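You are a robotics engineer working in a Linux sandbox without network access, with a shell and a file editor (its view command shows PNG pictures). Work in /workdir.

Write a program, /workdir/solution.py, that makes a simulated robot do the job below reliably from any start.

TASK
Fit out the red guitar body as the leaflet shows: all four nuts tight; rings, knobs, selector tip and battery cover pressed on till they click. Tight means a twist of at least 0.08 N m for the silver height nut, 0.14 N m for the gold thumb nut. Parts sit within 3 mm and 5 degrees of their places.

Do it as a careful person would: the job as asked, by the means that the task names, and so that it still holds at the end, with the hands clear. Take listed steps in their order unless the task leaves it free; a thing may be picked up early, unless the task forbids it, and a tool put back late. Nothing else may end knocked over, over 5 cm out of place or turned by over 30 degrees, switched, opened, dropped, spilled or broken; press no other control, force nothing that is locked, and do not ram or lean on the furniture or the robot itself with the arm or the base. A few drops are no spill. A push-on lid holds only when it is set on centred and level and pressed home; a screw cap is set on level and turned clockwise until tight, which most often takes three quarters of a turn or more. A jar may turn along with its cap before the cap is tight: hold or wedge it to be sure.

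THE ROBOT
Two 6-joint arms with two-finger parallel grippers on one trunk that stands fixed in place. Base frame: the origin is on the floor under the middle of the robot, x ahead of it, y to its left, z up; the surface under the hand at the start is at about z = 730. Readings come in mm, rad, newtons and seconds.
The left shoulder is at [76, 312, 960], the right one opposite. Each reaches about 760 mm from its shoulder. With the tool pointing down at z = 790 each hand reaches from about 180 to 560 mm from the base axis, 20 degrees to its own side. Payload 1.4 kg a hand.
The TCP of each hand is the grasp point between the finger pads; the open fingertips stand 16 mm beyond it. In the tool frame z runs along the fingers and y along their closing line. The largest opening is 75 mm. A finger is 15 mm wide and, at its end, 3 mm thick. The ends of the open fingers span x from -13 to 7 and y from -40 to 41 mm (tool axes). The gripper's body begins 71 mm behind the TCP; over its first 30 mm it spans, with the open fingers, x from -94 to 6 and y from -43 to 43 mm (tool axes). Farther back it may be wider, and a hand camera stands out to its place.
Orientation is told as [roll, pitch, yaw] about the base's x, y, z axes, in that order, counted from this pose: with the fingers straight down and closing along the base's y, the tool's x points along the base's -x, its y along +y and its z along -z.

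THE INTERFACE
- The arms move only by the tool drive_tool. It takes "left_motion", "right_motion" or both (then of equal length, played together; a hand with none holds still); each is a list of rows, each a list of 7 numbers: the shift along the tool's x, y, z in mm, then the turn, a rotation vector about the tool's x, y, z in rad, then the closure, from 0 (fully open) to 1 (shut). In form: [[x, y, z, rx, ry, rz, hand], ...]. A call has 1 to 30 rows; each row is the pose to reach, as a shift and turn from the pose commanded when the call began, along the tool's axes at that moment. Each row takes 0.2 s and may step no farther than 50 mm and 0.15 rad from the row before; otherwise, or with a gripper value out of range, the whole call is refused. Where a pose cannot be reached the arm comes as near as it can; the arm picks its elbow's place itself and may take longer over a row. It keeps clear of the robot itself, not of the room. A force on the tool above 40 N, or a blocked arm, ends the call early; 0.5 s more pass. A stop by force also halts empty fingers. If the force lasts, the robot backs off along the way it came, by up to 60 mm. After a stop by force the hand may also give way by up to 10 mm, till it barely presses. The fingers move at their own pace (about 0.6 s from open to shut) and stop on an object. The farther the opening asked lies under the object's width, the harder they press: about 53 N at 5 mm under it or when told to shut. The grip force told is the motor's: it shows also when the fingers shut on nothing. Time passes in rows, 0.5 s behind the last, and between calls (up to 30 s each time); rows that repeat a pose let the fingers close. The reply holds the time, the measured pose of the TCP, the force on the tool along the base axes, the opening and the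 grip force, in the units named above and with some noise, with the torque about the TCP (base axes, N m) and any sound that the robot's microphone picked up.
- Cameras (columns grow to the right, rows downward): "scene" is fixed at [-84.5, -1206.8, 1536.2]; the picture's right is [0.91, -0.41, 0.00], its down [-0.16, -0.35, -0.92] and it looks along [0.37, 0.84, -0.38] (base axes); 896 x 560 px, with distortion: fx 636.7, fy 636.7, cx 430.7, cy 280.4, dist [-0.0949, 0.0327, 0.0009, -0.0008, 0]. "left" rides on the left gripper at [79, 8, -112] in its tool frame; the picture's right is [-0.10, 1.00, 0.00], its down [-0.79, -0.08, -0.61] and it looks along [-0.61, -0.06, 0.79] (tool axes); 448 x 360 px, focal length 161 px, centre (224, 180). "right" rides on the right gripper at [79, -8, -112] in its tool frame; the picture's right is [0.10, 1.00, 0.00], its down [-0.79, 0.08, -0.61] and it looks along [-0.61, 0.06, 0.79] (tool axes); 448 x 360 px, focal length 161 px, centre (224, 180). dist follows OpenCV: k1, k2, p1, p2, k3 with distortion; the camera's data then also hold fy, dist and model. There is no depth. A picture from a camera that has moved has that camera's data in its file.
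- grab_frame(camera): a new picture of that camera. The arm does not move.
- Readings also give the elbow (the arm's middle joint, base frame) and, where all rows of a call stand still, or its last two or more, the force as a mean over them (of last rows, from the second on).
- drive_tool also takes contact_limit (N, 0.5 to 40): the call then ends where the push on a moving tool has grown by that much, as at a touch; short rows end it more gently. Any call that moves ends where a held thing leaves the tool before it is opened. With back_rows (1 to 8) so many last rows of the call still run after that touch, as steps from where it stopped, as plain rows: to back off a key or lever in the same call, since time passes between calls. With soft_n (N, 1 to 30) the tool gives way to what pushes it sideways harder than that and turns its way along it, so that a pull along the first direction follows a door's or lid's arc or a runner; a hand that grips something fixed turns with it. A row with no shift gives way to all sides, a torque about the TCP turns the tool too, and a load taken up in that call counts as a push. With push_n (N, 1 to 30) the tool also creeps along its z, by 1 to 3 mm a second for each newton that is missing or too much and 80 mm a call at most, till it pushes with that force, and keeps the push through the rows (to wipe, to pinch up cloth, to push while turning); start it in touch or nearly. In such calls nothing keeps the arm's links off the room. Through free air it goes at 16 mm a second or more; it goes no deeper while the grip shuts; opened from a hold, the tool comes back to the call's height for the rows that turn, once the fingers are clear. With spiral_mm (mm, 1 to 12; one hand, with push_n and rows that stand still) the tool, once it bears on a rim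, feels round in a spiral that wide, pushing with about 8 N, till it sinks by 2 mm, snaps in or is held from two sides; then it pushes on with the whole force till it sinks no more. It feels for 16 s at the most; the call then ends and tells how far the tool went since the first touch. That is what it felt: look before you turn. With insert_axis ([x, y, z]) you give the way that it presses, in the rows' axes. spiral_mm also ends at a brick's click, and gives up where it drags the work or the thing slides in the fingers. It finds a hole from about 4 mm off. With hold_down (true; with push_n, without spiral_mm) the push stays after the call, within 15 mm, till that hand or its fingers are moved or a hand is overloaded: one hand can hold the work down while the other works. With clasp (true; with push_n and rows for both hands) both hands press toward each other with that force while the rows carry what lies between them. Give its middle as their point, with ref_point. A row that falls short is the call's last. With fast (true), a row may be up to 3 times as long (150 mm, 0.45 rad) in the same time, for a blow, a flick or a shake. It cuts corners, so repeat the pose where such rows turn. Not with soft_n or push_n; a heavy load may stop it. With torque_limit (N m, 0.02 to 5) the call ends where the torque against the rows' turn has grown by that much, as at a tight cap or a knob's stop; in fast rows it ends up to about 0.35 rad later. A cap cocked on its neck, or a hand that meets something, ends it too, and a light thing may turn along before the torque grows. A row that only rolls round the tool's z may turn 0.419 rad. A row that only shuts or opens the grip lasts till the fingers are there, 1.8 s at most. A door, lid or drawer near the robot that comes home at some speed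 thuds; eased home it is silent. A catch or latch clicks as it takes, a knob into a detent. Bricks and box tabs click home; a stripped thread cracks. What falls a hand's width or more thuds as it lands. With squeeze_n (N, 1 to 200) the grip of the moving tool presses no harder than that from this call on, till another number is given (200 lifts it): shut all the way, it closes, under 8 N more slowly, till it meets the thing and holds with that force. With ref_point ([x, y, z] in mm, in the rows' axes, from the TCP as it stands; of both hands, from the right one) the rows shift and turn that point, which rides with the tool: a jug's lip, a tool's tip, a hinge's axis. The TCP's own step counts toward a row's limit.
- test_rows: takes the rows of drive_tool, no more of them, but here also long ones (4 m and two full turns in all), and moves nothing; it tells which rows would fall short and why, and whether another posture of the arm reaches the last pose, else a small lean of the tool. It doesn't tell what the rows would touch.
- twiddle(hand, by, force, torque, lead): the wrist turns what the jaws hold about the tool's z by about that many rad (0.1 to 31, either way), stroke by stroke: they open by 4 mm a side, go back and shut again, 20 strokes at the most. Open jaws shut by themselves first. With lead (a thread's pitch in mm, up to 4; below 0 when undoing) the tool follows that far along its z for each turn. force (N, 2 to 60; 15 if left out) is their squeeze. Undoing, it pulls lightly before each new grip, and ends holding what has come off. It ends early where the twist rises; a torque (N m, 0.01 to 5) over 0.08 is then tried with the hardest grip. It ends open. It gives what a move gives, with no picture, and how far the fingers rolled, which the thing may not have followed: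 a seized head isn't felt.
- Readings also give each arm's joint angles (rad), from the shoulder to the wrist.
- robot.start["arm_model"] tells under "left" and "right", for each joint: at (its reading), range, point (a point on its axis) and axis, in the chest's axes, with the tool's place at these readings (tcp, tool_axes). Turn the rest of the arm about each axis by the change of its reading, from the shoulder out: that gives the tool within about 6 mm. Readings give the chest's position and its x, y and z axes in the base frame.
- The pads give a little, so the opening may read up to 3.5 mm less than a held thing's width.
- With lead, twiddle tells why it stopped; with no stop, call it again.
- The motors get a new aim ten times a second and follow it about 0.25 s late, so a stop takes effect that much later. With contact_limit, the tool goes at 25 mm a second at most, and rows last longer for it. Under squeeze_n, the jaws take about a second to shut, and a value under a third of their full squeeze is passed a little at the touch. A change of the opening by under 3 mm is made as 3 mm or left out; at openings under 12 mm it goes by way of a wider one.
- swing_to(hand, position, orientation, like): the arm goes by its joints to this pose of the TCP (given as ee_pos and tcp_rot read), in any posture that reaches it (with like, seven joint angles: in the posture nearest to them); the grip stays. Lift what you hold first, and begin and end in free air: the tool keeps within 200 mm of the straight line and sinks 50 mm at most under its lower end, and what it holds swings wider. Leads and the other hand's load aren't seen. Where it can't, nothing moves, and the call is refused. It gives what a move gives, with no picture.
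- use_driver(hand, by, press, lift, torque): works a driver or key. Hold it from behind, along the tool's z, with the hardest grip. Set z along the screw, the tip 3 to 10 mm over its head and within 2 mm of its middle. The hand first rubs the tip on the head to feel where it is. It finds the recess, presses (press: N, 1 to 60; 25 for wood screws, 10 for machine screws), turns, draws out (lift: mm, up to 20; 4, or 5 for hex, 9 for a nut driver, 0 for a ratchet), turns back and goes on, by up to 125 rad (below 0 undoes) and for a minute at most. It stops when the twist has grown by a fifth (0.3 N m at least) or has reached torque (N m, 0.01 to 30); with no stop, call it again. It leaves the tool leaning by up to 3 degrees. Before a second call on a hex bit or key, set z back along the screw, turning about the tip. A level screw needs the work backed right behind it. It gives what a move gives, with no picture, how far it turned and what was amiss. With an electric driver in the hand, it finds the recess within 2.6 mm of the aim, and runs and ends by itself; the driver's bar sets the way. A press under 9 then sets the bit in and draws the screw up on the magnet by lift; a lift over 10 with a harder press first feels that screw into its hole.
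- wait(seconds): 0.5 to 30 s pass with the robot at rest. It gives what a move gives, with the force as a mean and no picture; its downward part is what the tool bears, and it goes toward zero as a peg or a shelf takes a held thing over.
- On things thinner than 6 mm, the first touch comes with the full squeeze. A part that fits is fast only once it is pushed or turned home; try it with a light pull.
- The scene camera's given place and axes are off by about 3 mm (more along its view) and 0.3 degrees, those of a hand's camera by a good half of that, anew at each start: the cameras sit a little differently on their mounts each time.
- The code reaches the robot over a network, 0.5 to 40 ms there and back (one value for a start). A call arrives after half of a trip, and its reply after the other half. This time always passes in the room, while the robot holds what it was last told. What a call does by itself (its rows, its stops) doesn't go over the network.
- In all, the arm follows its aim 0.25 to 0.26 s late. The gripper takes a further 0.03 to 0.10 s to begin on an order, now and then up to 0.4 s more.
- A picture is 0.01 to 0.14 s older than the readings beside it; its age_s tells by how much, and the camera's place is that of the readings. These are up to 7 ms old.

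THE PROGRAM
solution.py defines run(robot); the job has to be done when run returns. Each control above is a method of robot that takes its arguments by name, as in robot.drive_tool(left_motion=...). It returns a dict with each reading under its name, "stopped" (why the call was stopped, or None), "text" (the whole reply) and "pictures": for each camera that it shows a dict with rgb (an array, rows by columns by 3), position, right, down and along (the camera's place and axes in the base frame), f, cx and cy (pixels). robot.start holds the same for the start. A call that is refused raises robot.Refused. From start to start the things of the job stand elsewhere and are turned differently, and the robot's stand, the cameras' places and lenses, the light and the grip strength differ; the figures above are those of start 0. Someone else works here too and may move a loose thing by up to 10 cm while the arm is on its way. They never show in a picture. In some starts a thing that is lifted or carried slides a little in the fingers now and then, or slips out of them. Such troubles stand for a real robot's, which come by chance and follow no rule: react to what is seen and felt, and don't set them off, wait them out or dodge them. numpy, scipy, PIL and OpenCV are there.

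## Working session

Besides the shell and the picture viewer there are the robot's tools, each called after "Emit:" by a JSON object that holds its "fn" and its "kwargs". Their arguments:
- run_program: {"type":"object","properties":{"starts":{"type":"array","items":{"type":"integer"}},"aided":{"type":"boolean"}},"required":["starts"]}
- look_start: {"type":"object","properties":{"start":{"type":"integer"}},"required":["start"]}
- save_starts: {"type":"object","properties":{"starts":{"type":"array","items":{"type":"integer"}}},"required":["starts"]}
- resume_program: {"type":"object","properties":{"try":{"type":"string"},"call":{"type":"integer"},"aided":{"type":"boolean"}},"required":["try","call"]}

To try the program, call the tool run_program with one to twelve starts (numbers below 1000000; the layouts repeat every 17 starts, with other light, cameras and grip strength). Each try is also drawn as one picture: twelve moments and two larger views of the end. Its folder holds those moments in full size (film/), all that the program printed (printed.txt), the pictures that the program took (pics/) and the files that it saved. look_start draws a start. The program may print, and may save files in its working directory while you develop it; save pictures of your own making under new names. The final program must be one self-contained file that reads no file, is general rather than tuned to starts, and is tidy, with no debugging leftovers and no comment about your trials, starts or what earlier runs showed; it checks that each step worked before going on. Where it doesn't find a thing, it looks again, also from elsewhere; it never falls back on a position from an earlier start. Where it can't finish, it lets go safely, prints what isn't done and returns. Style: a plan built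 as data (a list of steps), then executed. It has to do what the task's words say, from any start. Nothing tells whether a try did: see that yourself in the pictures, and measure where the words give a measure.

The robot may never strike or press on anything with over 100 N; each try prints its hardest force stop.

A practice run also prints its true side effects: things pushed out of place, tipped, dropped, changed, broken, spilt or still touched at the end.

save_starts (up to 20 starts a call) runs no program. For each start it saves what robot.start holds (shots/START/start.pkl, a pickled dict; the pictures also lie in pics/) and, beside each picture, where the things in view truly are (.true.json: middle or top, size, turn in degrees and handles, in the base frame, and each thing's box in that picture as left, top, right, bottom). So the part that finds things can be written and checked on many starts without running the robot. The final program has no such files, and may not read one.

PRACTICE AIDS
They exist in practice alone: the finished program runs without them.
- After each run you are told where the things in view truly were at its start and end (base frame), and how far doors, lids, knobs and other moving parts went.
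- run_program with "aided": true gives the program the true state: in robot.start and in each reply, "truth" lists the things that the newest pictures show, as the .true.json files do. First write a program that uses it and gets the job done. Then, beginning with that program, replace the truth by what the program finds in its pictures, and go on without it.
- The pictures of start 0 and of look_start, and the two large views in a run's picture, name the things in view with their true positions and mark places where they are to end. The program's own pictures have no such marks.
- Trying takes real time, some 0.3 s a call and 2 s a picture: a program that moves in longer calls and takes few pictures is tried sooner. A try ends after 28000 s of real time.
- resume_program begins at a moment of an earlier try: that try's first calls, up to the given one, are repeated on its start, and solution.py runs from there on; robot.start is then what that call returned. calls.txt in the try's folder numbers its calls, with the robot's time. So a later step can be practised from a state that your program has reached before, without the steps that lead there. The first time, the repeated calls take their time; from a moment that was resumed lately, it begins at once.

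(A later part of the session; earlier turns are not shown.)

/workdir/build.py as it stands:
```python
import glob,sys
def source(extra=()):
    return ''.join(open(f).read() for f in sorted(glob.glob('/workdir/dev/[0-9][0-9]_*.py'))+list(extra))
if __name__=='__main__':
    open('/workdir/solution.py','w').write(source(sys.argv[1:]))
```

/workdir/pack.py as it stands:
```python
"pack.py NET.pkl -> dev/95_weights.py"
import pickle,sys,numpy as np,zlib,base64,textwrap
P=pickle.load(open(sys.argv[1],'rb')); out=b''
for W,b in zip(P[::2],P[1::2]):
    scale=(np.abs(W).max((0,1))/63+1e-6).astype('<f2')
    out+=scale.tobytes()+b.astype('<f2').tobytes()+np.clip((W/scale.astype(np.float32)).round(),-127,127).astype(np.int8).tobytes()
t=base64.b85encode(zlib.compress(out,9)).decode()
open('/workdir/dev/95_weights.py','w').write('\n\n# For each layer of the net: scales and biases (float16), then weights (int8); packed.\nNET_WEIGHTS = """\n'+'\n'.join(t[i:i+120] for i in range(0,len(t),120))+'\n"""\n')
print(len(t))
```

```bash
cd /workdir && cat dev/45_hand.py dev/80_job.py
```

```text
# ---------------------------------------------------------------- driving a hand

SAFE_Z = 56.0  # over the body's top face, nothing of the job stands this high
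PARKED = np.array([-0.75, 0.05, 1.75, 1.35, 1.57, 0.0])
SHAKE = np.array([1, 1, -1, 1, 1, 1])  # the joints swing so that they move the tool little
MILD = np.repeat([1.15, -1.05, 0.92, -0.8], 2)  # a shake's rows, in shares of the joints' friction
THOROUGH = np.repeat([1.35, -1.24, 1.13, -1.02, 0.91, -0.8], 2)
HAND_CORNERS = np.array([[x, y, z] for x, z in ((7, 16), (-6, 16), (-94, -71), (100, -100)) for y in (-40, 40)], float)


class Trouble(Exception):
    """A step did not go as it should."""


class Hand:
    """One arm with its gripper and camera. Poses are the true ones, in the guitar body's frame."""

    def __init__(self, robot, side):
        self.robot, self.side = robot, side
        self.geometry = Geometry(robot.start, side)
        self.chain = self.geometry.chain
        self.opening, self.load = FULL_OPENING, None
        self.hold = self.grasp = None  # the load's pose in the tool's frame: as last seen, and as it was taken
        self.clicks, self.ground = 0, None
        self.bias = np.eye(4)  # what the last picture added to the pose that the geometry gives
        self.take(robot.start)
        self.aim, self.trim, self.backlash = self.q, np.zeros(6), 0.0

    def take(self, reply):
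        self.reply = reply
        self.q = self.chain.inverse(read_pose(reply, self.side))
        self.width = reply[self.side + "_width"]
        self.listen(reply)

    def listen(self, reply):
        self.clicks += bool(re.search("heard:.*(snap|click)", reply.get("text", "")))
        note(tag="text", text=extra(reply.get("text", "")))

    @property
    def lag(self):
        """How far each joint trails its command; for the first, to which side its play is taken up."""
        return np.r_[self.backlash, (self.aim - self.q)[1:]]

    @property
    def lead(self):
        """What has to be added to the joints' commands so that they rest where they should."""
        return self.trim - DROOP * self.chain.gravity(self.q) / STIFFNESS

    @property
    def pose(self):
        return self.bias @ self.geometry.tool(self.q, self.lag)

    @property
    def shoulder(self):
        return apply(inv(self.geometry.body), self.chain.shoulder)

    def joints(self, goal):
        """The joint angles for a pose; at the end of the arm's reach the tool leans a little to get there."""
        axis = unit(cross(goal[:3, 3] - self.shoulder, Z))
        for lean in np.arange(0, 0.3, 0.005):
            q = self.geometry.joints(inv(self.bias) @ nudge(goal, np.r_[0, 0, 0, lean * axis]))
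            if q[2] > 0.49 and self.chain.room(q) > -0.1:
                return np.clip(q, self.chain.low + 0.035, self.chain.high - 0.035)
        raise Trouble("a pose was out of reach")

    def play(self, path, **options):
        """Run through these joint angles, one a row. False if the robot stopped on the way."""
        closure = 1 - self.opening / FULL_OPENING
        for i in range(0, len(path), 24):
            back = inv(self.chain.forward(self.aim))
            steps = [back @ self.chain.forward(q) for q in path[i:i + 24]]
            rows = [[*T[:3, 3].tolist(), *rotvec(T[:3, :3]).tolist(), closure] for T in steps]
            self.take(self.robot.drive_tool(**{self.side + "_motion": rows}, **options))
            self.aim = path[i + len(rows) - 1]
            self.backlash = np.interp(self.aim[0] - self.q[0], [-0.005, -0.003, 0.003, 0.005], [-0.006, 0, 0, 0.006])
            if self.reply["stopped"] or "out of reach" in self.reply["text"]:
                self.relax()
                return False
        return True

    def relax(self):
        """Command the pose that the hand is in, so that it presses on nothing."""
        self.aim, side = self.q, self.side
        with contextlib.suppress(self.robot.Refused):
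            self.take(self.robot.swing_to(hand=side, position=self.reply[side + "_ee_pos"],
                                          orientation=self.reply[side + "_tcp_rot"],
                                          like=self.reply[side + "_joint angles"]))

    def grip(self, opening, **options):
        self.opening = float(np.clip(opening, 0, FULL_OPENING))
        return self.play([self.aim], **options)

    def paced(self, path, step=40.0, turn=0.11):
        """Rows along a path of joint angles from the present aim, with a gentle start and end."""
        path = np.array([self.aim, *path])
        poses = [self.chain.forward(q) for q in path]
        moves = np.array([twist_to(a, b) for a, b in zip(poses, poses[1:])])
        cost = np.maximum(np.linalg.norm(moves[:, :3], axis=1) / step, np.linalg.norm(moves[:, 3:], axis=1) / turn)
        done = np.r_[0, np.cumsum(cost + 1e-6)]
        n = int(np.ceil(done[-1])) + 1
        share = np.cumsum(np.minimum(np.minimum(np.arange(n) + 0.5, n - 0.5 - np.arange(n)), 1))
        return list(np.array([np.interp(share / share[-1] * done[-1], done, column) for column in path.T]).T)

    def line(self, start, goal, n=6):
        twist = twist_to(start, goal)
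        return [self.joints(nudge(start, twist * t)) for t in np.linspace(0, 1, n + 1)[1:]]

    def lowest(self, T):
        points = HAND_CORNERS if self.load is None else np.vstack([HAND_CORNERS, apply(self.hold, self.load.kind.corners)])
        return apply(T, points)[:, 2].min()

    def headroom(self, T, floor=SAFE_Z):
        """How far the hand at this pose stays over a floor and over the things that stand fixed on the bench."""
        above = self.ground.clearance(self.geometry, T[None], self.opening)[1, 0] if self.ground else np.inf
        return min(self.lowest(T) - floor, above)

    def travel(self, goal, rest=2):
        """Go through free air, high over the work; the goal is a pose or joint angles."""
        far = goal.ndim == 1 or np.linalg.norm(twist_to(self.pose, goal) * [1, 1, 0, 60, 60, 60]) > 30
        if far:
            self.bias = np.eye(4)
        end, path = goal if goal.ndim == 1 else self.joints(goal), []
        for q in np.linspace(self.aim, end, 13 * far):
            T = self.geometry.tool(q)
            with contextlib.suppress(Trouble):
                path.append(q if self.headroom(T) > 0 else self.joints(raised(T, -self.headroom(T))))
        if not self.play(self.paced(path + [end]) + [end] * rest):
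            raise Trouble("the arm was stopped on its way")
        if far and rest:
            self.relax()

    def rise(self, height):
        self.glide(raised(self.pose, height), shake=(), step=8)

    def glide(self, goal, force=None, shake=MILD, step=5.0):
        """Go straight to a pose, leading each joint by its friction, and shake the joints to rest on it; gives the miss."""
        start = self.pose
        way = twist_to(start, goal)
        n = int(max(np.linalg.norm(way[:3]) / step, np.linalg.norm(way[3:]) / 0.06)) + 1
        line = np.array([self.q, *self.line(start, goal, n)])
        friction = self.chain.friction(line[-1])
        path = list(line[1:] + friction * np.clip(np.diff(line, axis=0) * n / 0.002, -1, 1))
        path += [line[-1] + share * SHAKE * friction for share in (*shake, 0)] if len(shake) else path[-1:] * 2
        if not self.play(self.in_rows(np.array(path) + self.lead + (0 if force is None else self.strain(force)))):
            raise Trouble("the hand was stopped")
        return twist_to(goal, self.pose)

    def settle(self, goal, within=0.8):
        """Come to rest on a pose in free air, learning what the joints fall short by."""
        for slack in (1, 1.15, 1.3, 1.5, 2):
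            miss = self.glide(goal, shake=THOROUGH, step=10)
            limit = 0.5 * self.chain.friction(self.q)
            self.trim = np.clip(self.trim + 0.2 * (self.joints(goal) - self.q), -limit, limit)
            if np.linalg.norm(miss[:3] * [1, 1, 0.4]) < slack * within:
                break

    def come_down(self, goal, height, within):
        """Go down to a pose from over it, anew if the hand misses it; gives the miss."""
        for attempt in range(4):
            if attempt or np.linalg.norm(twist_to(goal, self.pose) * [1, 1, 0, 40, 40, 40]) > 2 * within:
                self.settle(raised(goal, height), within)
            miss = self.glide(goal)[:3]
            if np.linalg.norm(miss) > within + 0.5:
                miss = self.glide(goal, shake=1.15 * MILD)[:3]
            if np.linalg.norm(miss) < within + 1.5:
                break
        return miss

    def rates(self):
        """How the TCP moves with each joint."""
        return self.geometry.body[:3, :3].T @ self.chain.jacobian(self.q)[:3]

    def dip(self, depth):
        """Go down (or up) a little by the shoulder alone, which alone keeps its line in spite of the friction."""
        turn, aim = -depth / self.rates()[2, 1], self.aim.copy()
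        aim[1] = (self.q + self.lead + np.sign(turn) * self.chain.friction(self.q))[1]
        if not self.play([aim + share * turn * np.eye(6)[1] for share in np.linspace(0, 1, int(abs(depth) / 2.5) + 2)]):
            raise Trouble("the hand was stopped")

    def over(self, goal, height):
        """The pose from which a dip by this height ends on the goal."""
        way = self.rates()[:, 1]
        return frame(goal[:3, 3] + way * height / way[2], goal[:3, :3])

    def circle(self, start, centre, turn, force=0.0):
        """Turn the tool about the upright line through the centre; gives the twist that it is left with."""
        n = int(abs(turn) / 0.11) + 1
        line = np.array([self.joints(about(centre, t) @ start) for t in np.linspace(0, turn, n + 1)])
        friction = np.array([self.chain.friction(q) for q in line])
        path = line + friction * np.clip(np.gradient(line, axis=0) * n / abs(turn) / 0.04, -1, 1) + self.lead
        if force:
            path += [self.strain(-force * Z, apply(inv(start), centre), q) for q in line]
        if not self.play(self.in_rows([*path, path[-1]])):
            raise Trouble("the hand was stopped in a turn")
        return self.reply[self.side + "_wrist_torque"][2]

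    def wiggle(self, force=2.0, size=3.0, rows=12):
        """Push down with the shoulder and the elbow, and stir the wrist so that the load slides into a hole."""
        strain, friction = self.strain(-force * Z), self.chain.friction(self.q)
        aim = self.q + self.lead + strain + friction * np.sign(strain) * [0, 1, 0, 0, 0, 0]
        turns = np.arange(rows) * np.pi / 2.5
        stir = size * np.sin(np.linspace(0.5, np.pi, rows))[:, None] ** 0.5 * 0.8 * friction
        stir *= np.c_[np.zeros((rows, 3)), np.cos(turns), np.sin(turns), 0.7 * np.cos(1.6 * turns)]
        self.play(self.in_rows(aim + stir))

    def strain(self, force, point=None, q=None):
        """How far each joint's command has to lead so that a point of the tool pushes with this force."""
        q = self.q if q is None else q
        point = point if point is not None else np.zeros(3) if self.load is None else self.hold[:3, 3]
        jacobian = self.chain.jacobian(q, apply(self.chain.forward(q), point))[:3]
        return jacobian.T @ (self.geometry.body[:3, :3] @ force) / (1000 * STIFFNESS)

    def press(self, force, point=None):
        """Push straight down with a force that grows and fades; gives the force that was read."""
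        rest, strain = self.q + self.lead, self.strain(-force * Z, point)
        if not self.play(self.in_rows([rest + strain * s for s in (*np.linspace(0, 1, 7)[1:], 1, 1)])):
            return np.inf
        felt = np.linalg.norm(self.reply[self.side + "_ft_force"])
        say(f"    press {force} {reading(self)}")
        self.play(self.in_rows([rest + strain * s for s in (0.7, 0.35, 0, 0)]))
        return felt

    def in_rows(self, path):
        """The path, with steps that are too long for a row cut up."""
        rows, last = [], self.aim
        for q in path:
            move = twist_to(self.chain.forward(last), self.chain.forward(q))
            n = int(max(np.linalg.norm(move[:3]) / 42, np.linalg.norm(move[3:]) / 0.13)) + 1
            rows += list(np.linspace(last, q, n + 1)[1:])
            last = q
        return rows

    def look(self):
        reply = self.robot.grab_frame(camera=self.side)
        picture = reply["pictures"][self.side]
        self.listen(reply)
        self.bias = np.eye(4)
        T = self.pose
        pieces = hand_pieces(self.width) + ([(self.load.kind.shape, self.hold)] if self.load else [])
        view = View(picture, T @ self.geometry.mount, [(shape, T @ local) for shape, local in pieces])
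        view.tool = T
        return view

    def gaze(self, target, distance, tilt, turn=0.0, lean=0.0):
        """The tool pose from which the camera sees the target clear of the fingers."""
        out = target - self.shoulder
        R = rot(np.arctan2(out[1], out[0]) * Z) @ rot(lean * X) @ rot(-tilt * Y) @ rot(turn * Z) @ DOWN
        return frame(target - R @ (self.geometry.mount[:3, 3] + distance * unit(np.array([-0.17, 0, 1]))), R)

    def reachable_gaze(self, target, distance, tilt=0.0, turn=0.0, lean=0.0, floor=SAFE_Z):
        """The gaze nearest to the one asked that the arm can take, or None."""
        for more in (0, 0.15, -0.15, 0.3, -0.3, 0.45, 0.6, 0.75, 0.9):
            for farther in (0, 25, 50, 80):
                T = self.gaze(target, distance + farther, tilt + more, turn, lean)
                if self.chain.room(self.geometry.rough_joints(T)) > 0.08 and self.headroom(T, floor) > 0:
                    return T
        return None


# ---------------------------------------------------------------- the job


@dataclass(eq=False)
class Step:
    """One part of the leaflet, and how it goes on."""
    number: int  # of the leaflet's picture
    kind: Kind
    seat: tuple  # the part's middle when it is home
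    entry: float  # how far over its seat, or its first thread, it meets the rim
    drop: float = 0.0  # how far over its seat it may be let go
    thread: float = 0.0  # how far it is screwed down
    twist: float = 0.0  # and with how many N m at least
    clicks: bool = False
    on: Kind = None  # the fitted part that it goes onto and is lined up with
    covers: str = None  # the pocket that it hides

    def goal(self, base=None):
        """Where the part goes in; on a base, it follows that one's play."""
        pose = frame(np.add(self.seat, self.thread * Z))
        return pose if base is None else base.pose @ inv(base.seat) @ pose


PLAN = [
    Step(2, HEIGHT_NUT, (BRIDGE_X, BRIDGE_Y, 6), 14.5, drop=2, thread=5, twist=0.08),
    Step(2, HEIGHT_NUT, (BRIDGE_X, -BRIDGE_Y, 6), 14.5, drop=2, thread=5, twist=0.08),
    Step(2, TAILPIECE, (TAIL_X, 0, 9), 22.5, drop=6),
    Step(3, BRIDGE, (BRIDGE_X, 0, 15), 11.5, drop=4),
    Step(3, THUMB_NUT, (TAIL_X, TAIL_Y, 22), 3.2, thread=6, twist=0.14),
    Step(3, THUMB_NUT, (TAIL_X, -TAIL_Y, 22), 3.2, thread=6, twist=0.14),
    Step(4, SILVER_PICKUP, (PICKUP_X[0], 0, -1), 14, drop=6, covers="silver pickup"),
    Step(4, BLACK_PICKUP, (PICKUP_X[1], 0, -1), 14, drop=6, covers="black pickup"),
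    Step(5, RING, (PICKUP_X[0], 0, 4), 11.6, clicks=True, on=SILVER_PICKUP),
    Step(5, RING, (PICKUP_X[1], 0, 4), 11.6, clicks=True, on=BLACK_PICKUP),
    Step(6, BATTERY, (*BATTERY_AT, -14), 22.5, drop=16),
    Step(6, SELECTOR, (*SELECTOR_AT, 5), 16, drop=5, covers="selector"),
    Step(6, PLATE, (*PLATE_AT, 2), 14.5, drop=5, covers="plate"),
    Step(7, COVER, (*BATTERY_AT, 5), 4, clicks=True, covers="battery"),
    Step(7, TIP, (*SELECTOR_AT, 23.5), 11.5, clicks=True, on=SELECTOR),
    Step(7, KNOB, (PLATE_AT[0] + SHAFT_X, PLATE_AT[1], 15), 12, clicks=True, on=PLATE),
    Step(7, KNOB, (PLATE_AT[0] - SHAFT_X, PLATE_AT[1], 15), 12, clicks=True, on=PLATE),
]
TRIES = 5


def do_step(bench, step):
    """Carry one step out, with new tries after troubles."""
    part = None
    for tries_left in reversed(range(TRIES)):
        try:
            if part not in bench.parts:
                part = bench.place(step)
            bench.make_sure(part, step)
            if step.thread:
                bench.tighten(part, step)
            bench.loosen(0.7)
            return
        except Trouble as trouble:
            say(f"  TROUBLE {trouble} | {last_stop()}")
            with contextlib.suppress(Trouble):
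                bench.recover()
            if not tries_left:
                raise Trouble(f"at step {step.number} of the leaflet, {trouble}") from trouble


def run(robot):
    bench, left = Bench(robot), list(PLAN)
    try:
        bench.start_up()
        say(known_parts(bench))
        while left:
            do_step(bench, left[0])
            del left[0]
    except Trouble as trouble:
        print(f"Stopped: {trouble}.")
    for hand in sorted(bench.hands, key=lambda hand: hand is not bench.busy):
        with contextlib.suppress(Trouble):
            hand.travel(PARKED)
    print("Not done: " + ", ".join(step.kind.name for step in left) if left else "The guitar is fitted out.")
```

```bash
cd /workdir && cat dev/55_plan.py
```

```text
# ---------------------------------------------------------------- planning grasps

PEGS = [(-180, 10), (-145, -120), (2, -97), (88, -114)]
STANDS = [(247, -45, 16, 0), (322, -50, 8, 0)]  # x, y, radius, top
STOPS = [(330, 0), (350, 120), (350, -120), (400, 230), (400, -230), (430, 340), (430, -340)]  # in the base frame
NEAREST = 295.0  # nothing is set down nearer to the robot than this
MOVE_COST = 5.0
LEAST_ROOM = 4.5  # how far each finger has to stand off a part before it closes
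GRAZE = 1.5  # how far a grasp may eat into the margins if there is no better one
NUT_ROOM = 6.0  # how far each finger stands off a nut between strokes


class Ground:
    """The height of whatever the hand must keep off, as a map, and the tool poses that have failed."""

    CELL, CORNER, SIZE = 1.5, np.array([-690.0, -480.0]), (920, 560)

    def __init__(self, parts, failed=()):
        self.failed = failed
        self.map = np.full(self.SIZE[::-1], TABLE_Z - BODY_Z, np.float32)
        self.add(BOARD, BOARD_Z - BODY_Z)
        self.add(OUTLINE, 0)
        for body in (body for hollow in HOLLOWS for body in hollow.solids):
            self.add(body.corners[:, :2], body.corners[:, 2].min(), np.minimum)
        for x, y, r, top in [(x, y, 8, -12) for x, y in PEGS] + STANDS:
            self.add(circle(r, x, y), top)
        for y in range(LEAFLET_Y - 10, 300, 5):
            self.add(rectangle(2 * LEAFLET_X, 200, 0, y + 100), (y - LEAFLET_Y) * LEAFLET_SLOPE)
        for shape, T in [(POSTS, np.eye(4))] + [(part.kind.shape, part.pose) for part in parts]:
            for body in shape.solids:
                points = apply(T, body.corners)
                self.add(points[:, :2], points[:, 2].max())
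        self.eroded = cv2.erode(self.map, np.ones((3, 3), np.uint8))
        self.maps = np.array([cv2.dilate(self.map, cv2.getStructuringElement(cv2.MORPH_ELLIPSE, (n, n))) + margin
                              for n, margin in ((5, 1.5), (3, 0.8), (13, 4.0), (7, 0.8))])

    def cells(self, xy):
        return np.clip(((xy - self.CORNER) / self.CELL).round(), 0, np.subtract(self.SIZE, 1)).astype(np.int32)

    def add(self, points, top, merge=np.maximum):
        cells = cv2.convexHull(self.cells(points))[:, 0]
        (i, j), (k, m) = cells.min(0), cells.max(0) + 1
        window = self.map[j:m, i:k]
        inside = cv2.fillPoly(np.zeros(window.shape, np.uint8), [cells - [i, j]], 1) > 0
        window[inside] = merge(window[inside], top)

    def height(self, xy):
        cells = self.cells(xy)
        return self.map[cells[..., 1], cells[..., 0]]

    def floor(self, xy):
        """The height that surely bears a thing at these places."""
        cells = self.cells(xy)
        return self.eroded[cells[..., 1], cells[..., 0]]

    def clearance(self, geometry, poses, width):
        """How far each pose of a hand that is open so wide stays above everything: with scant and with ample margins."""
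        points = hand_at(width, geometry.mount[1, 3]) @ poses[:, :3, :3].transpose(0, 2, 1) + poses[:, None, :3, 3]
        i, j = self.cells(points[..., :2]).transpose(2, 0, 1)
        return np.array([(points[..., 2] - self.maps[HAND_TIP + ample, j, i]).min(1) for ample in (0, 2)])

    def opening(self, geometry, tool, width):
        """The widest useful opening round a part for which there is room."""
        widths = np.minimum(width + 2 * np.linspace(LEAST_ROOM, 9, 4), FULL_OPENING)
        above = np.minimum(self.clearance(geometry, np.array([tool] * len(widths)), widths)[0], 0)
        return widths[np.minimum.accumulate(above) >= above[0] - 0.3].max()

    def rests(self, kind, body):
        """Poses in which a part could be set down on the board, clear of other things and near the robot."""
        room = cv2.distanceTransform((self.map == BOARD_Z - BODY_Z).astype(np.uint8), cv2.DIST_L2, 3) * self.CELL
        xy = np.stack(np.meshgrid(*[np.arange(0, n, 4) for n in self.SIZE]), -1).reshape(-1, 2) * self.CELL + self.CORNER
        ahead = apply(body, at_height(xy, 0))[:, :2]
        worth = np.where(ahead[:, 0] > NEAREST, 4 * np.minimum(room[::4, ::4].ravel(), kind.radius + 30), -np.inf)
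        for i in {(worth - np.linalg.norm(ahead - anchor, axis=1)).argmax() for anchor in STOPS}:
            for up in kind.rests:
                for yaw in np.arange(1 if kind.round and up[2] else 8) * np.pi / (8 if up[2] else 4):
                    pose = resting(kind, rot(yaw * Z) @ turn_onto(up, Z), np.r_[xy[i], BOARD_Z - BODY_Z])
                    cells = self.cells(apply(pose, kind.shape.edges[:, :3])[:, :2])
                    if room[cells[:, 1], cells[:, 0]].min() > 6:
                        yield pose


def pose_costs(hand, ground, poses, width, drop=0.0, graze=GRAZE, spare=0.06, room=LEAST_ROOM, cant_limit=0.6):
    """What speaks against each tool pose (inf if it can't be taken), and how much higher it has to stay."""
    shape, T = poses.shape[:-2], poses.reshape(-1, 4, 4)
    width = np.broadcast_to(width, shape).ravel()
    cost, lift = np.full(len(T), np.inf), np.zeros(len(T))
    cant, tilt = np.abs(T[:, 2, 1]), np.arccos(np.clip(-T[:, 2, 2], -1, 1))
    i = np.flatnonzero((cant < cant_limit) & (tilt < 1.25))
    q = np.array([hand.geometry.rough_joints(frame(z * Z) @ T[i]) for z in (0, 30)])
    slack = hand.chain.room(q).min(0)
    i, elbow, slack = i[slack > spare], q[0, slack > spare, 2], slack[slack > spare]
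    openings = (width[i], np.minimum(width[i] + 2 * room, FULL_OPENING))
    scant, ample = np.min([ground.clearance(hand.geometry, T[i], w) for w in openings], 0)
    lift[i] = np.clip(-scant, 0, drop)
    short = np.maximum(-scant - drop, 0)
    total = 0.06 / np.minimum(slack, 0.3) + 1.5 * tilt[i] ** 2 + 6 * cant[i] ** 2 + 0.3 * lift[i] + 1.5 * short
    total += 0.3 / (elbow - 0.3) ** 2  # a straight arm is hard to steer finely
    total += 0.3 / (1 + np.maximum(scant, 0)) + 0.4 * np.clip(-ample - lift[i], 0, 4)
    for F in ground.failed:
        turned = (1 - np.abs(T[i, :3, 1] @ F[:3, 1])) / 0.1 + (1 - T[i, :3, 2] @ F[:3, 2]) / 0.03
        total += 2.5 * np.exp(-((T[i, :3, 3] - F[:3, 3]) ** 2).sum(1) / 20 ** 2 - turned)
    cost[i] = np.where(short <= graze, total, np.inf)
    return cost.reshape(shape), lift.reshape(shape)


def squared(kind, pose):
    """The same pose, but a round part is spun so that its y lies level."""
    if not kind.round or abs(pose[2, 2]) > 0.9999:
        return pose
    y = unit(cross(Z, pose[:3, 2]))
    return frame(pose[:3, 3], np.c_[cross(y, pose[:3, 2]), y, pose[:3, 2]])


def grasp_costs(hands, ground, kind, pose, **limits):
    """The cost of each hand's each grasp of a part at this pose, and the tool's pose for it."""
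    g = kind.grasps
    T = (squared(kind, pose) @ kind.alike)[:, None] @ g.poses
    cost = np.array([pose_costs(hand, ground, T, g.width, **limits)[0] for hand in hands])
    return cost.min(1), T[cost.argmin(1), np.arange(len(g.cost))]


@dataclass
class Move:
    """One pick and place: the hand, the tool's pose at the part, the width of the hold, and where the part goes."""
    hand: "Hand"
    tool: np.ndarray
    width: float
    target: np.ndarray
    final: bool


def plan_move(hands, ground, part, step, goal, taker=None, move_cost=MOVE_COST):
    """The first move of the cheapest way to bring a part to its goal, with stops on the board if need be."""
    kind, g = part.kind, part.kind.grasps
    take, tools = grasp_costs(hands, ground, kind, part.pose)
    take = take + g.cost + [[0 if taker in (None, hand) else 2] for hand in hands]
    leaning = np.arccos(np.clip(np.abs(g.poses[:, 2, 2]) if kind.two_sided else -g.poses[:, 2, 2], -1, 1))
    there = grasp_costs(hands, ground, kind, goal, drop=step.drop, graze=0.2)[0]
    onward = np.where(g.final, 1.5 * there + g.cost + (18 if step.clicks else 9) * leaning ** 2, np.inf)
    ways = [(take + onward + (0 if part.upright else np.inf), None)]
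    stops = []
    if np.isfinite(take.min()) and ways[0][0].min() > move_cost + 3:
        for pose in ground.rests(kind, hands[0].geometry.body):
            cost = grasp_costs(hands, ground, kind, pose)[0]
            aslant = np.min([cost[:, like] + 0.4 * abs(slant) for slant, like in kind.toppled.items()], 0)
            stops.append((pose, cost + g.cost, aslant if pose[2, 2] > 0.9 else cost + 3))
        between = np.full_like(onward, np.inf)
        for _ in range(4 if stops else 0):
            totals = np.array([put + (again + (np.minimum(onward, between) if pose[2, 2] > 0.9 else between)).min()
                               for pose, again, put in stops]) + move_cost
            between = totals.min(0)
            ways.append((take + between, totals.argmin(0)))
    cost, which = min(ways, key=lambda way: way[0].min())
    say(f"    plan {cost.min():.1f} take {take.min():.1f} onward {onward.min():.1f} stops {len(stops)}")
    if not np.isfinite(cost.min()):
        return None
    h, j = np.unravel_index(cost.argmin(), cost.shape)
    return Move(hands[h], tools[h, j], g.width[j], goal if which is None else stops[which[h, j]][0], which is None)


def plan_stroke(hands, ground, nut):
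    """The hand, the tool's first pose and the angle of the best stroke that turns a nut clockwise."""
    g, best = nut.kind.grasps, (np.inf, None)
    tools = (nut.seat @ nut.kind.alike[:ROUND])[::-1, None] @ g.poses
    for hand in hands:
        worst = cost = pose_costs(hand, ground, tools, g.width, graze=0.2, spare=0.08, room=NUT_ROOM)[0]
        for steps in range(1, ROUND // 2 + 1):
            worst = np.maximum(worst, np.roll(cost, -steps, 0))
            total = worst + 1.5 * g.cost + 12 / steps
            if total.min() < best[0]:
                best = (total.min(), (hand, tools[np.unravel_index(total.argmin(), total.shape)], 2 * np.pi * steps / ROUND))
    return best[1]


def top_of(part, side=np.zeros(3)):
    """A point on a part's top face, as near to its middle (shifted to this side) as may be."""
    points, normals = apply(part.pose, part.kind.skin), unit(part.kind.facing) @ part.pose[2, :3]
    points = points[normals > normals.max() - 0.1]
    points = points[part.kind.shape.gap(apply(inv(part.pose), points + 6 * Z)) > 3]
    far = np.linalg.norm((points - part.place - side)[:, :2], axis=1)
    first = points[(far - 0.5 * points[:, 2]).argmin()]
    return points[np.linalg.norm(points - first, axis=1) < 6].mean(0)


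def plan_touch(hands, ground, point, shift=np.zeros(3)):
    """The cost, the hand and the tool's pose with which shut fingers best touch a point and follow it by a shift."""
    best, tips = (np.inf, None, None), np.array([[-7.5, 0, 16], [0, 0, 16], [7, 0, 16]])
    for hand in hands:
        axis, tools = unit(cross(point - hand.shoulder, Z)), []
        for lean, aside, yaw in itertools.product(np.arange(0, 1.1, 0.17), (-0.5, 0, 0.5), np.arange(16) * np.pi / 8):
            R = rot(lean * rot(aside * Z) @ axis) @ rot(yaw * Z) @ DOWN
            tools.append(frame(point - R @ tips[(tips @ R[2] + [0.5, 0, 0.5]).argmin()], R))
        cost = np.max([pose_costs(hand, ground, frame(shift * share + Z) @ np.array(tools), 0.0, room=0, cant_limit=0.9)[0]
                       for share in ((0, 0.25, 0.5, 0.75, 1) if shift.any() else (0,))], 0)
        best = min(best, (cost.min(), hand, tools[cost.argmin()]), key=lambda entry: entry[0])
    return best


def plan_slide(hands, ground, part):
    """The shift by which a part that can't be taken where it lies is best slid over the bench, or None."""
    best, point, skin = (np.inf, None), top_of(part), apply(part.pose, part.kind.skin)
    for length, heading in itertools.product((6, 11, 20, 40, 70, 150), np.arange(12) * np.pi / 6):
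        shift = length * rot(heading * Z) @ X
        swept, end = skin + np.linspace(0, 1, 12)[1:, None, None] * shift, part.place + shift
        brink = min((end[:2] - TABLE.min(0)).min(), (TABLE.max(0) - end[:2]).min())
        if brink > 12 and (ground.floor(swept[..., :2]) < swept[..., 2] + 2).all():
            take = (grasp_costs(hands, ground, part.kind, frame(shift) @ part.pose)[0] + part.kind.grasps.cost).min()
            cost = min(take, 10 + min(np.linalg.norm(end - hand.shoulder) for hand in hands) / 15) + length / 60
            cost += 40 / brink
            if cost < best[0]:
                cost += plan_touch(hands, ground, point, shift)[0]
                best = min(best, (cost, shift), key=lambda entry: entry[0])
    return best[1]
```

```bash
cd /workdir && cat dev/60_see.py dev/25_kinds.py
```

```text
# ---------------------------------------------------------------- recognising and locating the parts

NET_WIDTHS = (20, 32, 40, 40)
NET_DOWN, NET_UP = (1, 2, 2, 1), (0, 1, 1)  # the residual layers at each level
RANDOM = np.random.default_rng(0)


def recognise(rgb):
    """Label a picture at half its size with a small U-shaped convolutional net.

    The channels are the chance of each kind of part, that of any part, and how far up
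    its own axis (0 to 1) the part's visible surface is.
    """
    stream = io.BytesIO(zlib.decompress(base64.b85decode("".join(NET_WEIGHTS.split()))))

    def layer(x, n, size=1):
        scale, bias = np.frombuffer(stream.read(4 * n), "<f2").reshape(2, n).astype(np.float32)
        weights = np.frombuffer(stream.read(size * size * x.shape[2] * n), np.int8).reshape(size, size, -1, n) * scale
        padded = np.pad(x, [(size // 2,) * 2] * 2 + [(0, 0)])
        return bias + sum(padded[i:i + len(x), j:j + x.shape[1]] @ weights[i, j] for i, j in np.ndindex(size, size))

    def residual(x, times):
        for _ in range(times):
            x = x + np.maximum(layer(x, x.shape[2], 3), 0)
        return x

    x = np.sqrt(np.pad(rgb, [(0, -n % 16) for n in rgb.shape[:2]] + [(0, 0)], "edge") / np.float32(255)) * 4 - 2.4
    levels = []
    for n, times in zip(NET_WIDTHS, NET_DOWN):
        x = np.concatenate([x[i::2, j::2] for i, j in np.ndindex(2, 2)], 2)
        x = residual(np.maximum(layer(x, n, 1 if levels else 3), 0), times)
        levels.append(x)
    for skip, times in zip(levels[-2::-1], NET_UP):
        x = residual(skip + layer(x, skip.shape[2]).repeat(2, 0).repeat(2, 1), times)
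    x = layer(x, len(KINDS) + 2)[:rgb.shape[0] // 2, :rgb.shape[1] // 2]
    odds = np.exp(x[..., :-1] - x[..., :-1].max(2, keepdims=True))
    chance = odds[..., 1:] / odds.sum(2, keepdims=True)
    return np.dstack([chance, chance.sum(2), x[..., -1]])


class Chart:
    """How strongly each kind of part has been seen on each spot of the bench; near and new pictures count most."""

    CELL = 4.0

    def __init__(self, ground, body):
        axes = [np.arange(a, a + n * ground.CELL, self.CELL) for a, n in zip(ground.CORNER, ground.SIZE)]
        self.xy = np.stack(np.meshgrid(*axes), -1)
        self.height = ground.height(self.xy)
        on_table = ((self.xy > TABLE.min(0)) & (self.xy < TABLE.max(0))).all(2)
        self.bench = on_table & (self.height < 1) & (self.xy @ body[0, :2] + body[0, 3] > TRUNK_CORNER[0] + 50)
        self.seen = np.zeros((*self.height.shape, len(KINDS)), np.float32)
        self.weight = np.zeros(self.height.shape, np.float32)

    def add(self, view, screens):
        points = np.dstack([self.xy, self.height + 7])
        distance = np.linalg.norm(points - view.eye, axis=2)
        ok = self.bench & (distance < np.minimum(480, 2.8 * (view.eye[2] - self.height)))
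        ok[ok] = view.shows(points[ok], 4, screens)
        weight = (200 / distance[ok]) ** 4
        self.weight[ok] = np.minimum(self.weight[ok], 0.6) + weight
        i, j = np.clip(view.project(points[ok])[0] / 2, 0, view.size / 2 - 1).astype(int).T
        self.seen[ok] += (weight / self.weight[ok])[:, None] * (view.labels[j, i, :len(KINDS)] - self.seen[ok])

    def forget(self, kind, place, radius):
        near = np.linalg.norm(self.xy - place[:2], axis=2) < radius
        self.seen[near, KINDS.index(kind)], self.weight[near] = 0, np.minimum(self.weight[near], 0.1)

    def expect(self, part):
        """Enter a part that has just been set down."""
        near = np.linalg.norm(self.xy - part.place[:2], axis=2) < np.sqrt(part.kind.area / np.pi)
        self.seen[near], self.weight[near] = np.eye(len(KINDS))[KINDS.index(part.kind)], 0.6

    def spots(self, kind, taken, n):
        """The n likeliest places of this kind, away from those that are taken."""
        sigma = 0.5 * kind.radius + 3
        mass = cv2.GaussianBlur(self.seen[..., KINDS.index(kind)], (0, 0), sigma / self.CELL)
        mass *= 2 * np.pi * (sigma ** 2 + 0.25 * kind.radius ** 2) / kind.area
        found = []
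        for i in range(len(taken) + n):
            peak = np.unravel_index(mass.argmax(), mass.shape)
            spot = taken[i][:2] if i < len(taken) else self.xy[peak]
            if i >= len(taken) and mass[peak] > 0.1:
                found.append(np.r_[spot, self.height[peak]])
            mass[np.linalg.norm(self.xy - spot, axis=2) < kind.radius + 14] = 0
        return found


class Likeness:
    """How well a part at given poses matches some pictures: their labels (up to 1) and their edges (as much again)."""

    def __init__(self, kind, views, place):
        self.kind, self.looks = kind, []
        z = kind.skin[:, 2]
        self.level = np.abs(z) / kind.top if kind.two_sided else (z - kind.bottom) / (kind.top - kind.bottom)
        for view in views:
            labels = view.labels
            own, other = labels[..., KINDS.index(kind)], labels[..., -2] - labels[..., KINDS.index(kind)]
            uv = np.stack(np.meshgrid(*[np.arange(0.5, n, 2) for n in view.size]), -1)
            middle, depth = view.project(place)
            near = np.linalg.norm(uv - middle, axis=2) < (1.5 * kind.radius + 30) * view.f / depth
            rays, clear = view.rays(uv[near]), np.zeros(own.shape, np.float32)
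            beyond = view.eye + rays * ((place[2] + 1 - view.eye[2]) / np.minimum(rays[:, 2], -0.05))[:, None]
            clear[near] = view.shows(beyond, 0, FIXTURES[:1], kind.shape)
            gain = 2 * own + other - 1
            labels = np.dstack([np.where(clear > 0, gain, 0.6 * np.maximum(gain, 0)), own, labels[..., -1], clear])
            self.looks.append((view, labels, np.linalg.norm(view.eye - place) ** -2))

    def __call__(self, R, p, blur=None):
        total = sum(weight * (self.filling(view, labels, R, p) + (self.edges(view, labels, R, p, blur) if blur else 0))
                    for view, labels, weight in self.looks)
        return total / sum(weight for _, _, weight in self.looks)

    def of(self, pose):
        return self(pose[None, :3, :3], pose[None, :3, 3], 0.5)[0]

    def filling(self, view, labels, R, p):
        kind = self.kind
        points = kind.skin @ R.transpose(0, 2, 1) + p[:, None]
        area = np.maximum((unit(view.eye - p)[:, None] @ R)[:, 0] @ kind.facing.T, 0) / kind.area
        uv = view.project(points)[0]
        gain, own, level, _ = sample(labels, uv / 2 - 0.25).transpose(2, 0, 1)
        area *= in_sight(view, points, uv)
        return (area * (gain - 1.2 * own * np.abs(level - self.level))).sum(1)

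    def edges(self, view, labels, R, p, blur):
        eye = ((view.eye - p)[:, None] @ R)[:, 0]
        e = self.kind.shape.edges
        seen = self.kind.edge_sights[(unit(eye) @ SIGHTS.T).argmax(1)]
        sight = unit(eye[:, None] - e[:, :3])
        f1, f2 = (sight * e[:, 6:9]).sum(-1), (sight * e[:, 9:12]).sum(-1)
        seen = seen & np.where(e[:, 12] > 0, f1 * f2 < 0, np.maximum(f1, f2) > 0.12)
        i, j = np.nonzero(seen)
        points = (R[i] @ e[j, :3, None])[..., 0] + p[i]
        uv = view.project(points)[0]
        along = view.project(points + 0.1 * (R[i] @ e[j, 3:6, None])[..., 0])[0] - uv
        weight = e[j, 13] * np.linalg.norm(along, axis=1) * in_sight(view, points, uv)
        weight *= sample_list(labels, uv / 2 - 0.25)[:, 3]
        xx, xy, yy = sample_list(view.slopes(blur), uv).T
        dx, dy = unit(along).T
        step = np.maximum(xx * dy * dy - 2 * xy * dx * dy + yy * dx * dx - 0.5 * (xx * dx * dx + 2 * xy * dx * dy + yy * dy * dy), 0)
        found = np.sqrt(step)
        usual = self.kind.edge_length * view.f / np.linalg.norm(view.eye - p, axis=1) * 0.1
        return 2 * np.bincount(i, weight * (found - 0.3), len(R)) / usual


def sample_list(image, uv):
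    padded = np.pad(uv, [(0, -len(uv) % 256), (0, 0)])
    return sample(image, padded.reshape(-1, 256, 2)).reshape(len(padded), -1)[:len(uv)] if len(uv) else np.zeros((0, image.shape[2]))


def in_sight(view, points, uv):
    """Which of these points lie in the picture and not behind the board's edge."""
    share = np.clip((BOARD_Z - BODY_Z - points[..., 2:]) / (view.eye[2] - points[..., 2:]), 0, 1)
    crossing = points[..., :2] + share * (view.eye[:2] - points[..., :2])
    behind = (share[..., 0] > 0.005) & ((crossing > BOARD.min(0)) & (crossing < BOARD.max(0))).all(-1)
    return ((uv > 0) & (uv < view.size)).all(-1) & ~behind


def evolve(value, R, p, shift, turn, blurs, size=60, along=False):
    """A random search for the pose of the highest value, from these poses, in ever smaller steps.

    shift and turn are the first steps' sizes along each axis, or their directions if along is set.
    """
    for i, blur in enumerate(blurs):
        best = np.argsort(-value(R, p, blur))[np.arange(size) % 5]
        step = RANDOM.normal(size=(size, 6)) * 0.72 ** i * (np.arange(size) >= 5)[:, None]
        step = step[:, [0, 0, 0, 3, 3, 3]] if along else step
        R, p = Rotation.from_rotvec(step[:, 3:] * turn).as_matrix() @ R[best], p[best] + step[:, :3] * shift
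    values = value(R, p, blurs[-1])
    return frame(p[values.argmax()], R[values.argmax()])


def locate(kind, views, ground, spot, leaning=True):
    """How well the pictures show a part near a spot, and its pose there: flat, or leaning on something."""
    likeness = Likeness(kind, views, spot)
    feet = np.vstack([kind.corners, kind.skin[::3]])

    def gaps(R, p):
        points = feet @ R.transpose(0, 2, 1) + p[:, None]
        return points[..., 2] - ground.floor(points[..., :2])

    def standing(R, p, blur):
        p[:, 2] -= gaps(R, p).min(1)
        return likeness(R, p, blur)

    def free(R, p, blur):
        gap = gaps(R, p)
        return likeness(R, p, blur) - 0.04 * np.maximum(gap.min(1), 0) + 0.4 * np.minimum(gap + 0.5, 0).mean(1)

    def rated(pose, unlikely=0.0):
        R, p = pose[None, :3, :3], pose[None, :3, 3]
        gap = gaps(R, p)[0]
        borne = apply(pose, feet[gap < max(gap.min(), 0) + 1.5])[:, :2].astype(np.float32)
        tipping = -cv2.pointPolygonTest(cv2.convexHull(borne), pose[:2, 3].tolist(), True)
        return free(R, p, 0.5)[0] - np.clip(0.03 * (tipping - 1), 0, 0.15) - unlikely, pose

    found = []
    for up in kind.lies:
        for quarter in range(1 if kind.round and abs(up[2]) == 1 else 4 if kind.round else 2):
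            R = np.array([rot(yaw * Z) @ turn_onto(up, Z) for yaw in (quarter + np.arange(200) / 200) * np.pi / 2])
            p = spot + RANDOM.normal(size=(len(R), 3)) * (5 + 0.1 * kind.radius)
            found.append(rated(evolve(standing, R, p, 3.0, 0.25 * Z, (None, None, None, 1.2, 1.2, 0.5, 0.5, 0.5))))
    flat = sorted(found, key=lambda entry: -entry[0])
    for (_, pose), toward in itertools.product(flat[:2 * leaning], (X, Y, -X, -Y)):
        slant = RANDOM.uniform(0.3, 1.0, (300, 1)) ** (1 + kind.radius / 25)
        R = Rotation.from_rotvec(slant * (toward + RANDOM.normal(size=(300, 3)) * 0.3)).as_matrix() @ pose[:3, :3]
        pose = evolve(free, R, pose[:3, 3] + RANDOM.normal(size=(300, 3)) * 3, 2.0, 3.5 / kind.radius, (None, None, 1.2, 1.2, 1.2))
        pose = fit(views, kind.shape, pose, spread([2, 2, 1.2], 0.15), (3, 2, 2)).pose
        if min(angle(pose[:3, :3] @ up, Z) for up in kind.lies) * kind.radius > 2.5:
            found.append(rated(pose, 0.06))
    return max(found, key=lambda entry: entry[0])


# ---------------------------------------------------------------- the parts and the ways to hold them

FULL_OPENING = 75.0
ROUND = 24  # so many turns about its axis stand for all those of a round part
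PAD = np.array([[7, 16], [-7, 16], [-22, -10], [7, -10]], float)  # a finger's inner face (x, z)
LEANS = 48  # steps of the fingers' direction about the closing line
SIGHTS = unit(np.array([rot(2.4 * i * Z) @ [np.sqrt(1 - z * z), 0, z] for i, z in enumerate(np.linspace(-1, 1, 200))]))


def hand_points():
    """Points on the hand, how each moves with the opening and with the camera's side, and which are the fingertips'."""
    finger = [(x, y, 16, 1) for x in (-7.5, -2.5, 2.5, 7) for y in (0, 2.5)]
    finger += [(x, y, z, 1) for back, outer, z in ((-10.5, 3.4, 11), (-13.5, 4, 6), (-17, 4.6, 0), (-22, 5.2, -7))
               for x in (back, 7) for y in (0, outer)]
    finger += [(x, y, z, 0) for back, outer, z in ((-36, 10, -21), (-50, 15, -35), (-92, 20, -50), (-92, 25, -64))
               for x, y in ((back, 0), (back, outer / 2), (back / 2, outer * 0.7), (8, 0), (8, outer))]
    points = [(x, side * y, z, side / 2, 0, tip) for x, y, z, tip in finger for side in (-1, 1)]
    body = [(x, -66) for x in (-94, -70, -45, -20, 8)] + [(-94, -101), (8, -101)]
    points += [(x, y, z, 0, 0, 0) for x, z in body for y in np.linspace(-44, 44, 6)]
    camera = ((58, -108), (72, -98), (88, -104), (100, -120))
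    points += [(x, y, z, 0, 1, 0) for x, z in camera for y in (-15, 0, 15)]
    points += [(-44 + x, y, z, 0, 0, 0) for z in (-150, -230) for x, y in circle(36, n=6)]
    points = np.array(points, float)
    return points[:, :3], points[:, 3:4] * Y, points[:, 4:5] * Y, points[:, 5].astype(int)


HAND, HAND_OPENS, HAND_CAMERA, HAND_TIP = hand_points()


def hand_at(width, camera_y=0.0):
    return HAND + HAND_CAMERA * camera_y + HAND_OPENS * np.asarray(width, float)[..., None, None]


@dataclass(eq=False)
class Pinch:
    """Two opposite sides of a part: the middle between them, the closing line, the width,
    and half of the line along which the pads should touch."""
    centre: tuple
    axis: np.ndarray
    width: float
    line: np.ndarray
    cost: float = 0.0
    final: bool = True  # whether the part can be fitted in this hold


@dataclass(eq=False)
class Kind:
    name: str
    shape: Shape
    pinches: list
    turns: int = 2  # how many turns about its z leave it the same
    two_sided: bool = False  # the same upside down
    topple: float = 0.0  # the slant (rad) from which it is sure to fall upright
    lies: tuple = (Z,)  # which of its axes may point up where it is found
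    rests: tuple = (Z,)  # and which when it is set down
    count: int = 1

    def __post_init__(self):
        self.corners = self.shape.corners()
        self.skin, self.facing = self.shape.skin(300)
        self.area = np.maximum(self.facing @ unit(np.ones(3)), 0).sum()
        self.round = self.turns == ROUND
        self.radius = np.linalg.norm(self.corners[:, :2], axis=1).max()
        self.girth = self.corners[:, :2].max(0).min()
        self.bottom, self.top = self.corners[:, 2].min(), self.corners[:, 2].max()
        alike = [rot(2 * np.pi * i / self.turns * Z) for i in range(self.turns)]
        self.alike = np.array([frame(R=R) for R in alike + [R @ rot(np.pi * Y) for R in alike if self.two_sided]])

    def edge_sights(self):
        """For each way to look at the part, which of its edge samples it does not hide itself."""
        e = self.shape.edges
        return np.array([~self.shape.blocks(e[:, :3] + 0.7 * (e[:, 6:9] + e[:, 9:12]), 170 * way) for way in SIGHTS])

    def edge_length(self):
        return np.mean([self.shape.seen_from(170 * way)[:, 13].sum() for way in SIGHTS[::10]])

    def nearest(self, pose, other):
        """Of the poses that leave the part lying as it does, the one nearest to the other."""
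        best = min(pose @ self.alike, key=lambda T: apart(T, other))
        return frame(pose[:3, 3], turn_onto(other[:3, 2], best[:3, 2]) @ other[:3, :3]) if self.round else best

    def pad_spots(self, pinch, R):
        """Where on the pads a pinch may lie, the best place for each height, with the length that they touch."""
        spots = np.array([[x, 0, z] for x in np.arange(-8, 14.0) for z in np.arange(0, 25.0)])
        across = cross(pinch.axis, unit(pinch.line))
        touch = np.linspace(-1, 1, 15)[:, None] * pinch.line + np.array([-2, 0, 2])[:, None, None] * across
        edges = np.roll(PAD, -1, 0) - PAD
        inward = unit(np.c_[-edges[:, 1], edges[:, 0]])
        on_pad = (touch @ R + spots[:, None, None])[..., ::2] @ inward.T - (PAD * inward).sum(1)
        lengths = np.clip(on_pad.min(-1) + 0.5, 0, 1).mean(-1) * 2 * np.linalg.norm(pinch.line)
        held = np.minimum(0.7 * lengths.min(1) + 0.3 * lengths.mean(1), 12) - 0.03 * np.abs(spots[:, 0] - 1)
        best = set()
        for up in self.lies:
            either_way = self.two_sided or self.round and not up[2]
            if abs(up @ pinch.axis) < 0.5 and abs(up @ R[:, 2]) > 0.3 and (either_way or up @ R[:, 2] < 0):
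                levels = (spots @ (up @ R) / max(1, self.top / 5)).round()
                best |= {np.where(levels == level, held, 0).argmax() for level in np.unique(levels[held > 2.5])}
        return [(spots[i], held[i]) for i in sorted(best)]

    def grasps(self):
        """The tool's poses in the part's frame, and for each its pinch, its lean and its cost."""
        poses, rows = [], []
        for (i, pinch), lean in itertools.product(enumerate(self.pinches), range(LEANS)):
            along = rot(2 * np.pi * lean / LEANS * pinch.axis) @ (-Z if abs(pinch.axis[2]) < 0.5 else X)
            R = np.c_[cross(pinch.axis, along), pinch.axis, along]
            for spot, held in self.pad_spots(pinch, R):
                T = frame(pinch.centre - R @ spot, R)
                if self.shape.gap(apply(T, hand_at(pinch.width + 2) + np.arange(-3, 3)[:, None, None] * Z)).min() > 0:
                    poses.append(T)
                    rows.append((i, lean, pinch.cost + 8 / held, pinch.width, pinch.final))
        pinch, lean, cost, width, final = np.array(rows).T
        return SimpleNamespace(poses=np.array(poses), pinch=pinch.astype(int), lean=lean.astype(int),
                               cost=cost, width=width, final=final > 0)

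    def toppled(self):
        """For each slant, and each grasp of the part held so aslant, the like grasp of the upright part."""
        g, steps, found = self.grasps, round(self.topple * LEANS / (2 * np.pi)), {}
        for step, j in itertools.product(range(-steps, steps + 1), range(len(g.cost))):
            R = rot(2 * np.pi * step / LEANS * g.poses[j, :3, 1])
            place = resting(self, R, self.bottom * Z) @ g.poses[j, :, 3]
            like = (g.pinch == g.pinch[j]) & (g.lean == (g.lean[j] + step) % LEANS)
            far = np.where(like, np.abs(g.poses[:, 2, 3] - place[2]), np.inf)
            found.setdefault(step, []).append(far.argmin() if like.any() else j)
        return found


def resting(kind, R, spot):
    """The pose in which a part that is turned so stands on a spot."""
    return frame(spot - (kind.corners @ R.T)[:, 2].min() * Z, R)


def wall_pinches(centre, axis, width, reach):
    along = cross(Z, axis)
    return [Pinch(centre * axis + s * along, side * axis, width, 4 * Z, 1, final=False)
            for s in (-reach, 0, reach) for side in (-1, 1)]


SIDES = (Z, X, -X)
PICKUP_PINCHES = [Pinch((0, 0, 3), X, 38, 10 * Z), Pinch((0, 0, 0), Y, 70, 12 * Z, 3),
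                  Pinch((0, 0, 0), Z, 26, 12 * X, 1, final=False)]
TAILPIECE = Kind("tailpiece", bar_shape(18, 102, 6.5, 41, 3.8),
                 [Pinch((0, y, 0), X, 18, 6.5 * Z, abs(y) / 15, final=abs(y) < 30) for y in (0, -22, 22, -44, 44)]
                 + [Pinch((0, 0, 0), Z, 13, 9 * X, 1, final=False)], lies=SIDES + (-Z,), rests=SIDES)
HEIGHT_NUT = Kind("height nut", nut_shape(9.9, 4, 2.7),
                  [Pinch((0, 0, 0), Y, 20, 4 * Z), Pinch((0, 0, 0), Z, 8, 8 * X, 1, final=False)],
                  ROUND, True, 0.55, lies=(Z, X), rests=(Z, X), count=2)
BRIDGE = Kind("bridge", bar_shape(14, 92, 5, 37, 3.3),
              [Pinch((0, y, 0), X, 14, 5 * Z, abs(y) / 15, final=abs(y) < 30) for y in (0, -20, 20, -40, 40)]
              + [Pinch((0, 0, 0), Z, 10, 7 * X, 1, final=False)], lies=SIDES + (-Z,), rests=SIDES)
THUMB_NUT = Kind("thumb nut", nut_shape(10.4, 6, 3.3),
                 [Pinch((0, 0, 0), Y, 21, 6 * Z), Pinch((0, 0, 0), Z, 12, 8 * X, 1, final=False)],
                 ROUND, True, 0.55, lies=(Z, X), rests=(Z, X), count=2)
SILVER_PICKUP, BLACK_PICKUP = (Kind(colour + " pickup", pickup_shape(), PICKUP_PINCHES, topple=0.4,
                                    lies=SIDES + (-Z,), rests=SIDES) for colour in ("silver", "black"))
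RING = Kind("ring", ring_shape(),
            [Pinch((0, 0, 0), X, 52, 4 * Z), *wall_pinches(41, Y, 10, 9), *wall_pinches(22.9, X, 6.2, 24)], count=2)
BATTERY = Kind("battery", battery_shape(),
               [Pinch((0, 0, 0), Y, 26, 8.5 * Z), Pinch((0, 0, 0), X, 48, 8.5 * Z, 1),
                Pinch((0, 0, 0), Z, 17, 12 * Y, 1, final=False)], topple=0.4, lies=(Z, Y, -Y, -Z), rests=(Z, Y, -Y))
SELECTOR = Kind("selector", selector_shape(),
                [Pinch((0, 0, 0.4), Y, 15, 4.1 * Z), Pinch((0, 0, 12), Y, 3.6, 7 * Z, 2.5),
                 Pinch((0, 0, -4.4), Y, 32, 4 * Z, 3, final=False)], ROUND, lies=(Z, np.array([0.897, 0, 0.442])))
PLATE = Kind("control plate", plate_shape(),
             [Pinch((x, 0, -0.3), Y, 30, 8 * X, abs(x) / 15, final=not x) for x in (0, -SHAFT_X, SHAFT_X)]
             + [Pinch((SHAFT_X, 0, 9), rot(turn * Z) @ X, 5.4, 5 * Z, 2, final=False) for turn in np.arange(8) * np.pi / 4],
             lies=(Z, Y, -Y), topple=0.3)
COVER = Kind("battery cover", cover_shape(),
             [Pinch((0, 0, 4), Y, 11.2, 5 * Z), Pinch((0, 0, 4), X, 33, 5 * Z, 0.5)], topple=0.4)
TIP = Kind("selector tip", tip_shape(), [Pinch((0, 0, -1.5), Y, 12, 7.5 * Z)], ROUND, topple=0.27,
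           lies=(Z, X), rests=(Z, X))
KNOB = Kind("knob", knob_shape(), [Pinch((0, 0, -1), Y, 21, 7 * Z), Pinch((0, 0, 0), Z, 17, 8 * X, 1, final=False)],
            ROUND, topple=0.4, lies=(Z, X, -Z), rests=(Z, X), count=2)
KINDS = [TAILPIECE, HEIGHT_NUT, BRIDGE, THUMB_NUT, SILVER_PICKUP, BLACK_PICKUP, RING, BATTERY, SELECTOR, PLATE,
         COVER, TIP, KNOB]


@dataclass(eq=False)
class Part:
    kind: Kind
    pose: np.ndarray
    seen_at: float = np.inf  # from how far its pose was found
    fitted: bool = False
    seat: np.ndarray = None  # where a fitted part would be without any play
    turned: float = 0.0  # how far a nut has been turned on its post
    twists: list = field(default_factory=list)  # what was read while it turned freely
    clicked: bool = False

    @property
    def place(self):
        return self.pose[:3, 3]

    @property
    def upright(self):
        return (abs(self.pose[2, 2]) if self.kind.two_sided else self.pose[2, 2]) > 0.9995
```

```bash
cd /workdir && cat tmp/label4.py && cat tmp/net.py && cat tmp/pack.py && cat tmp/lib.py && ls -la data | head -70 && df -h /workdir | tail -1
```

```text
cat: tmp/label4.py: No such file or directory
```

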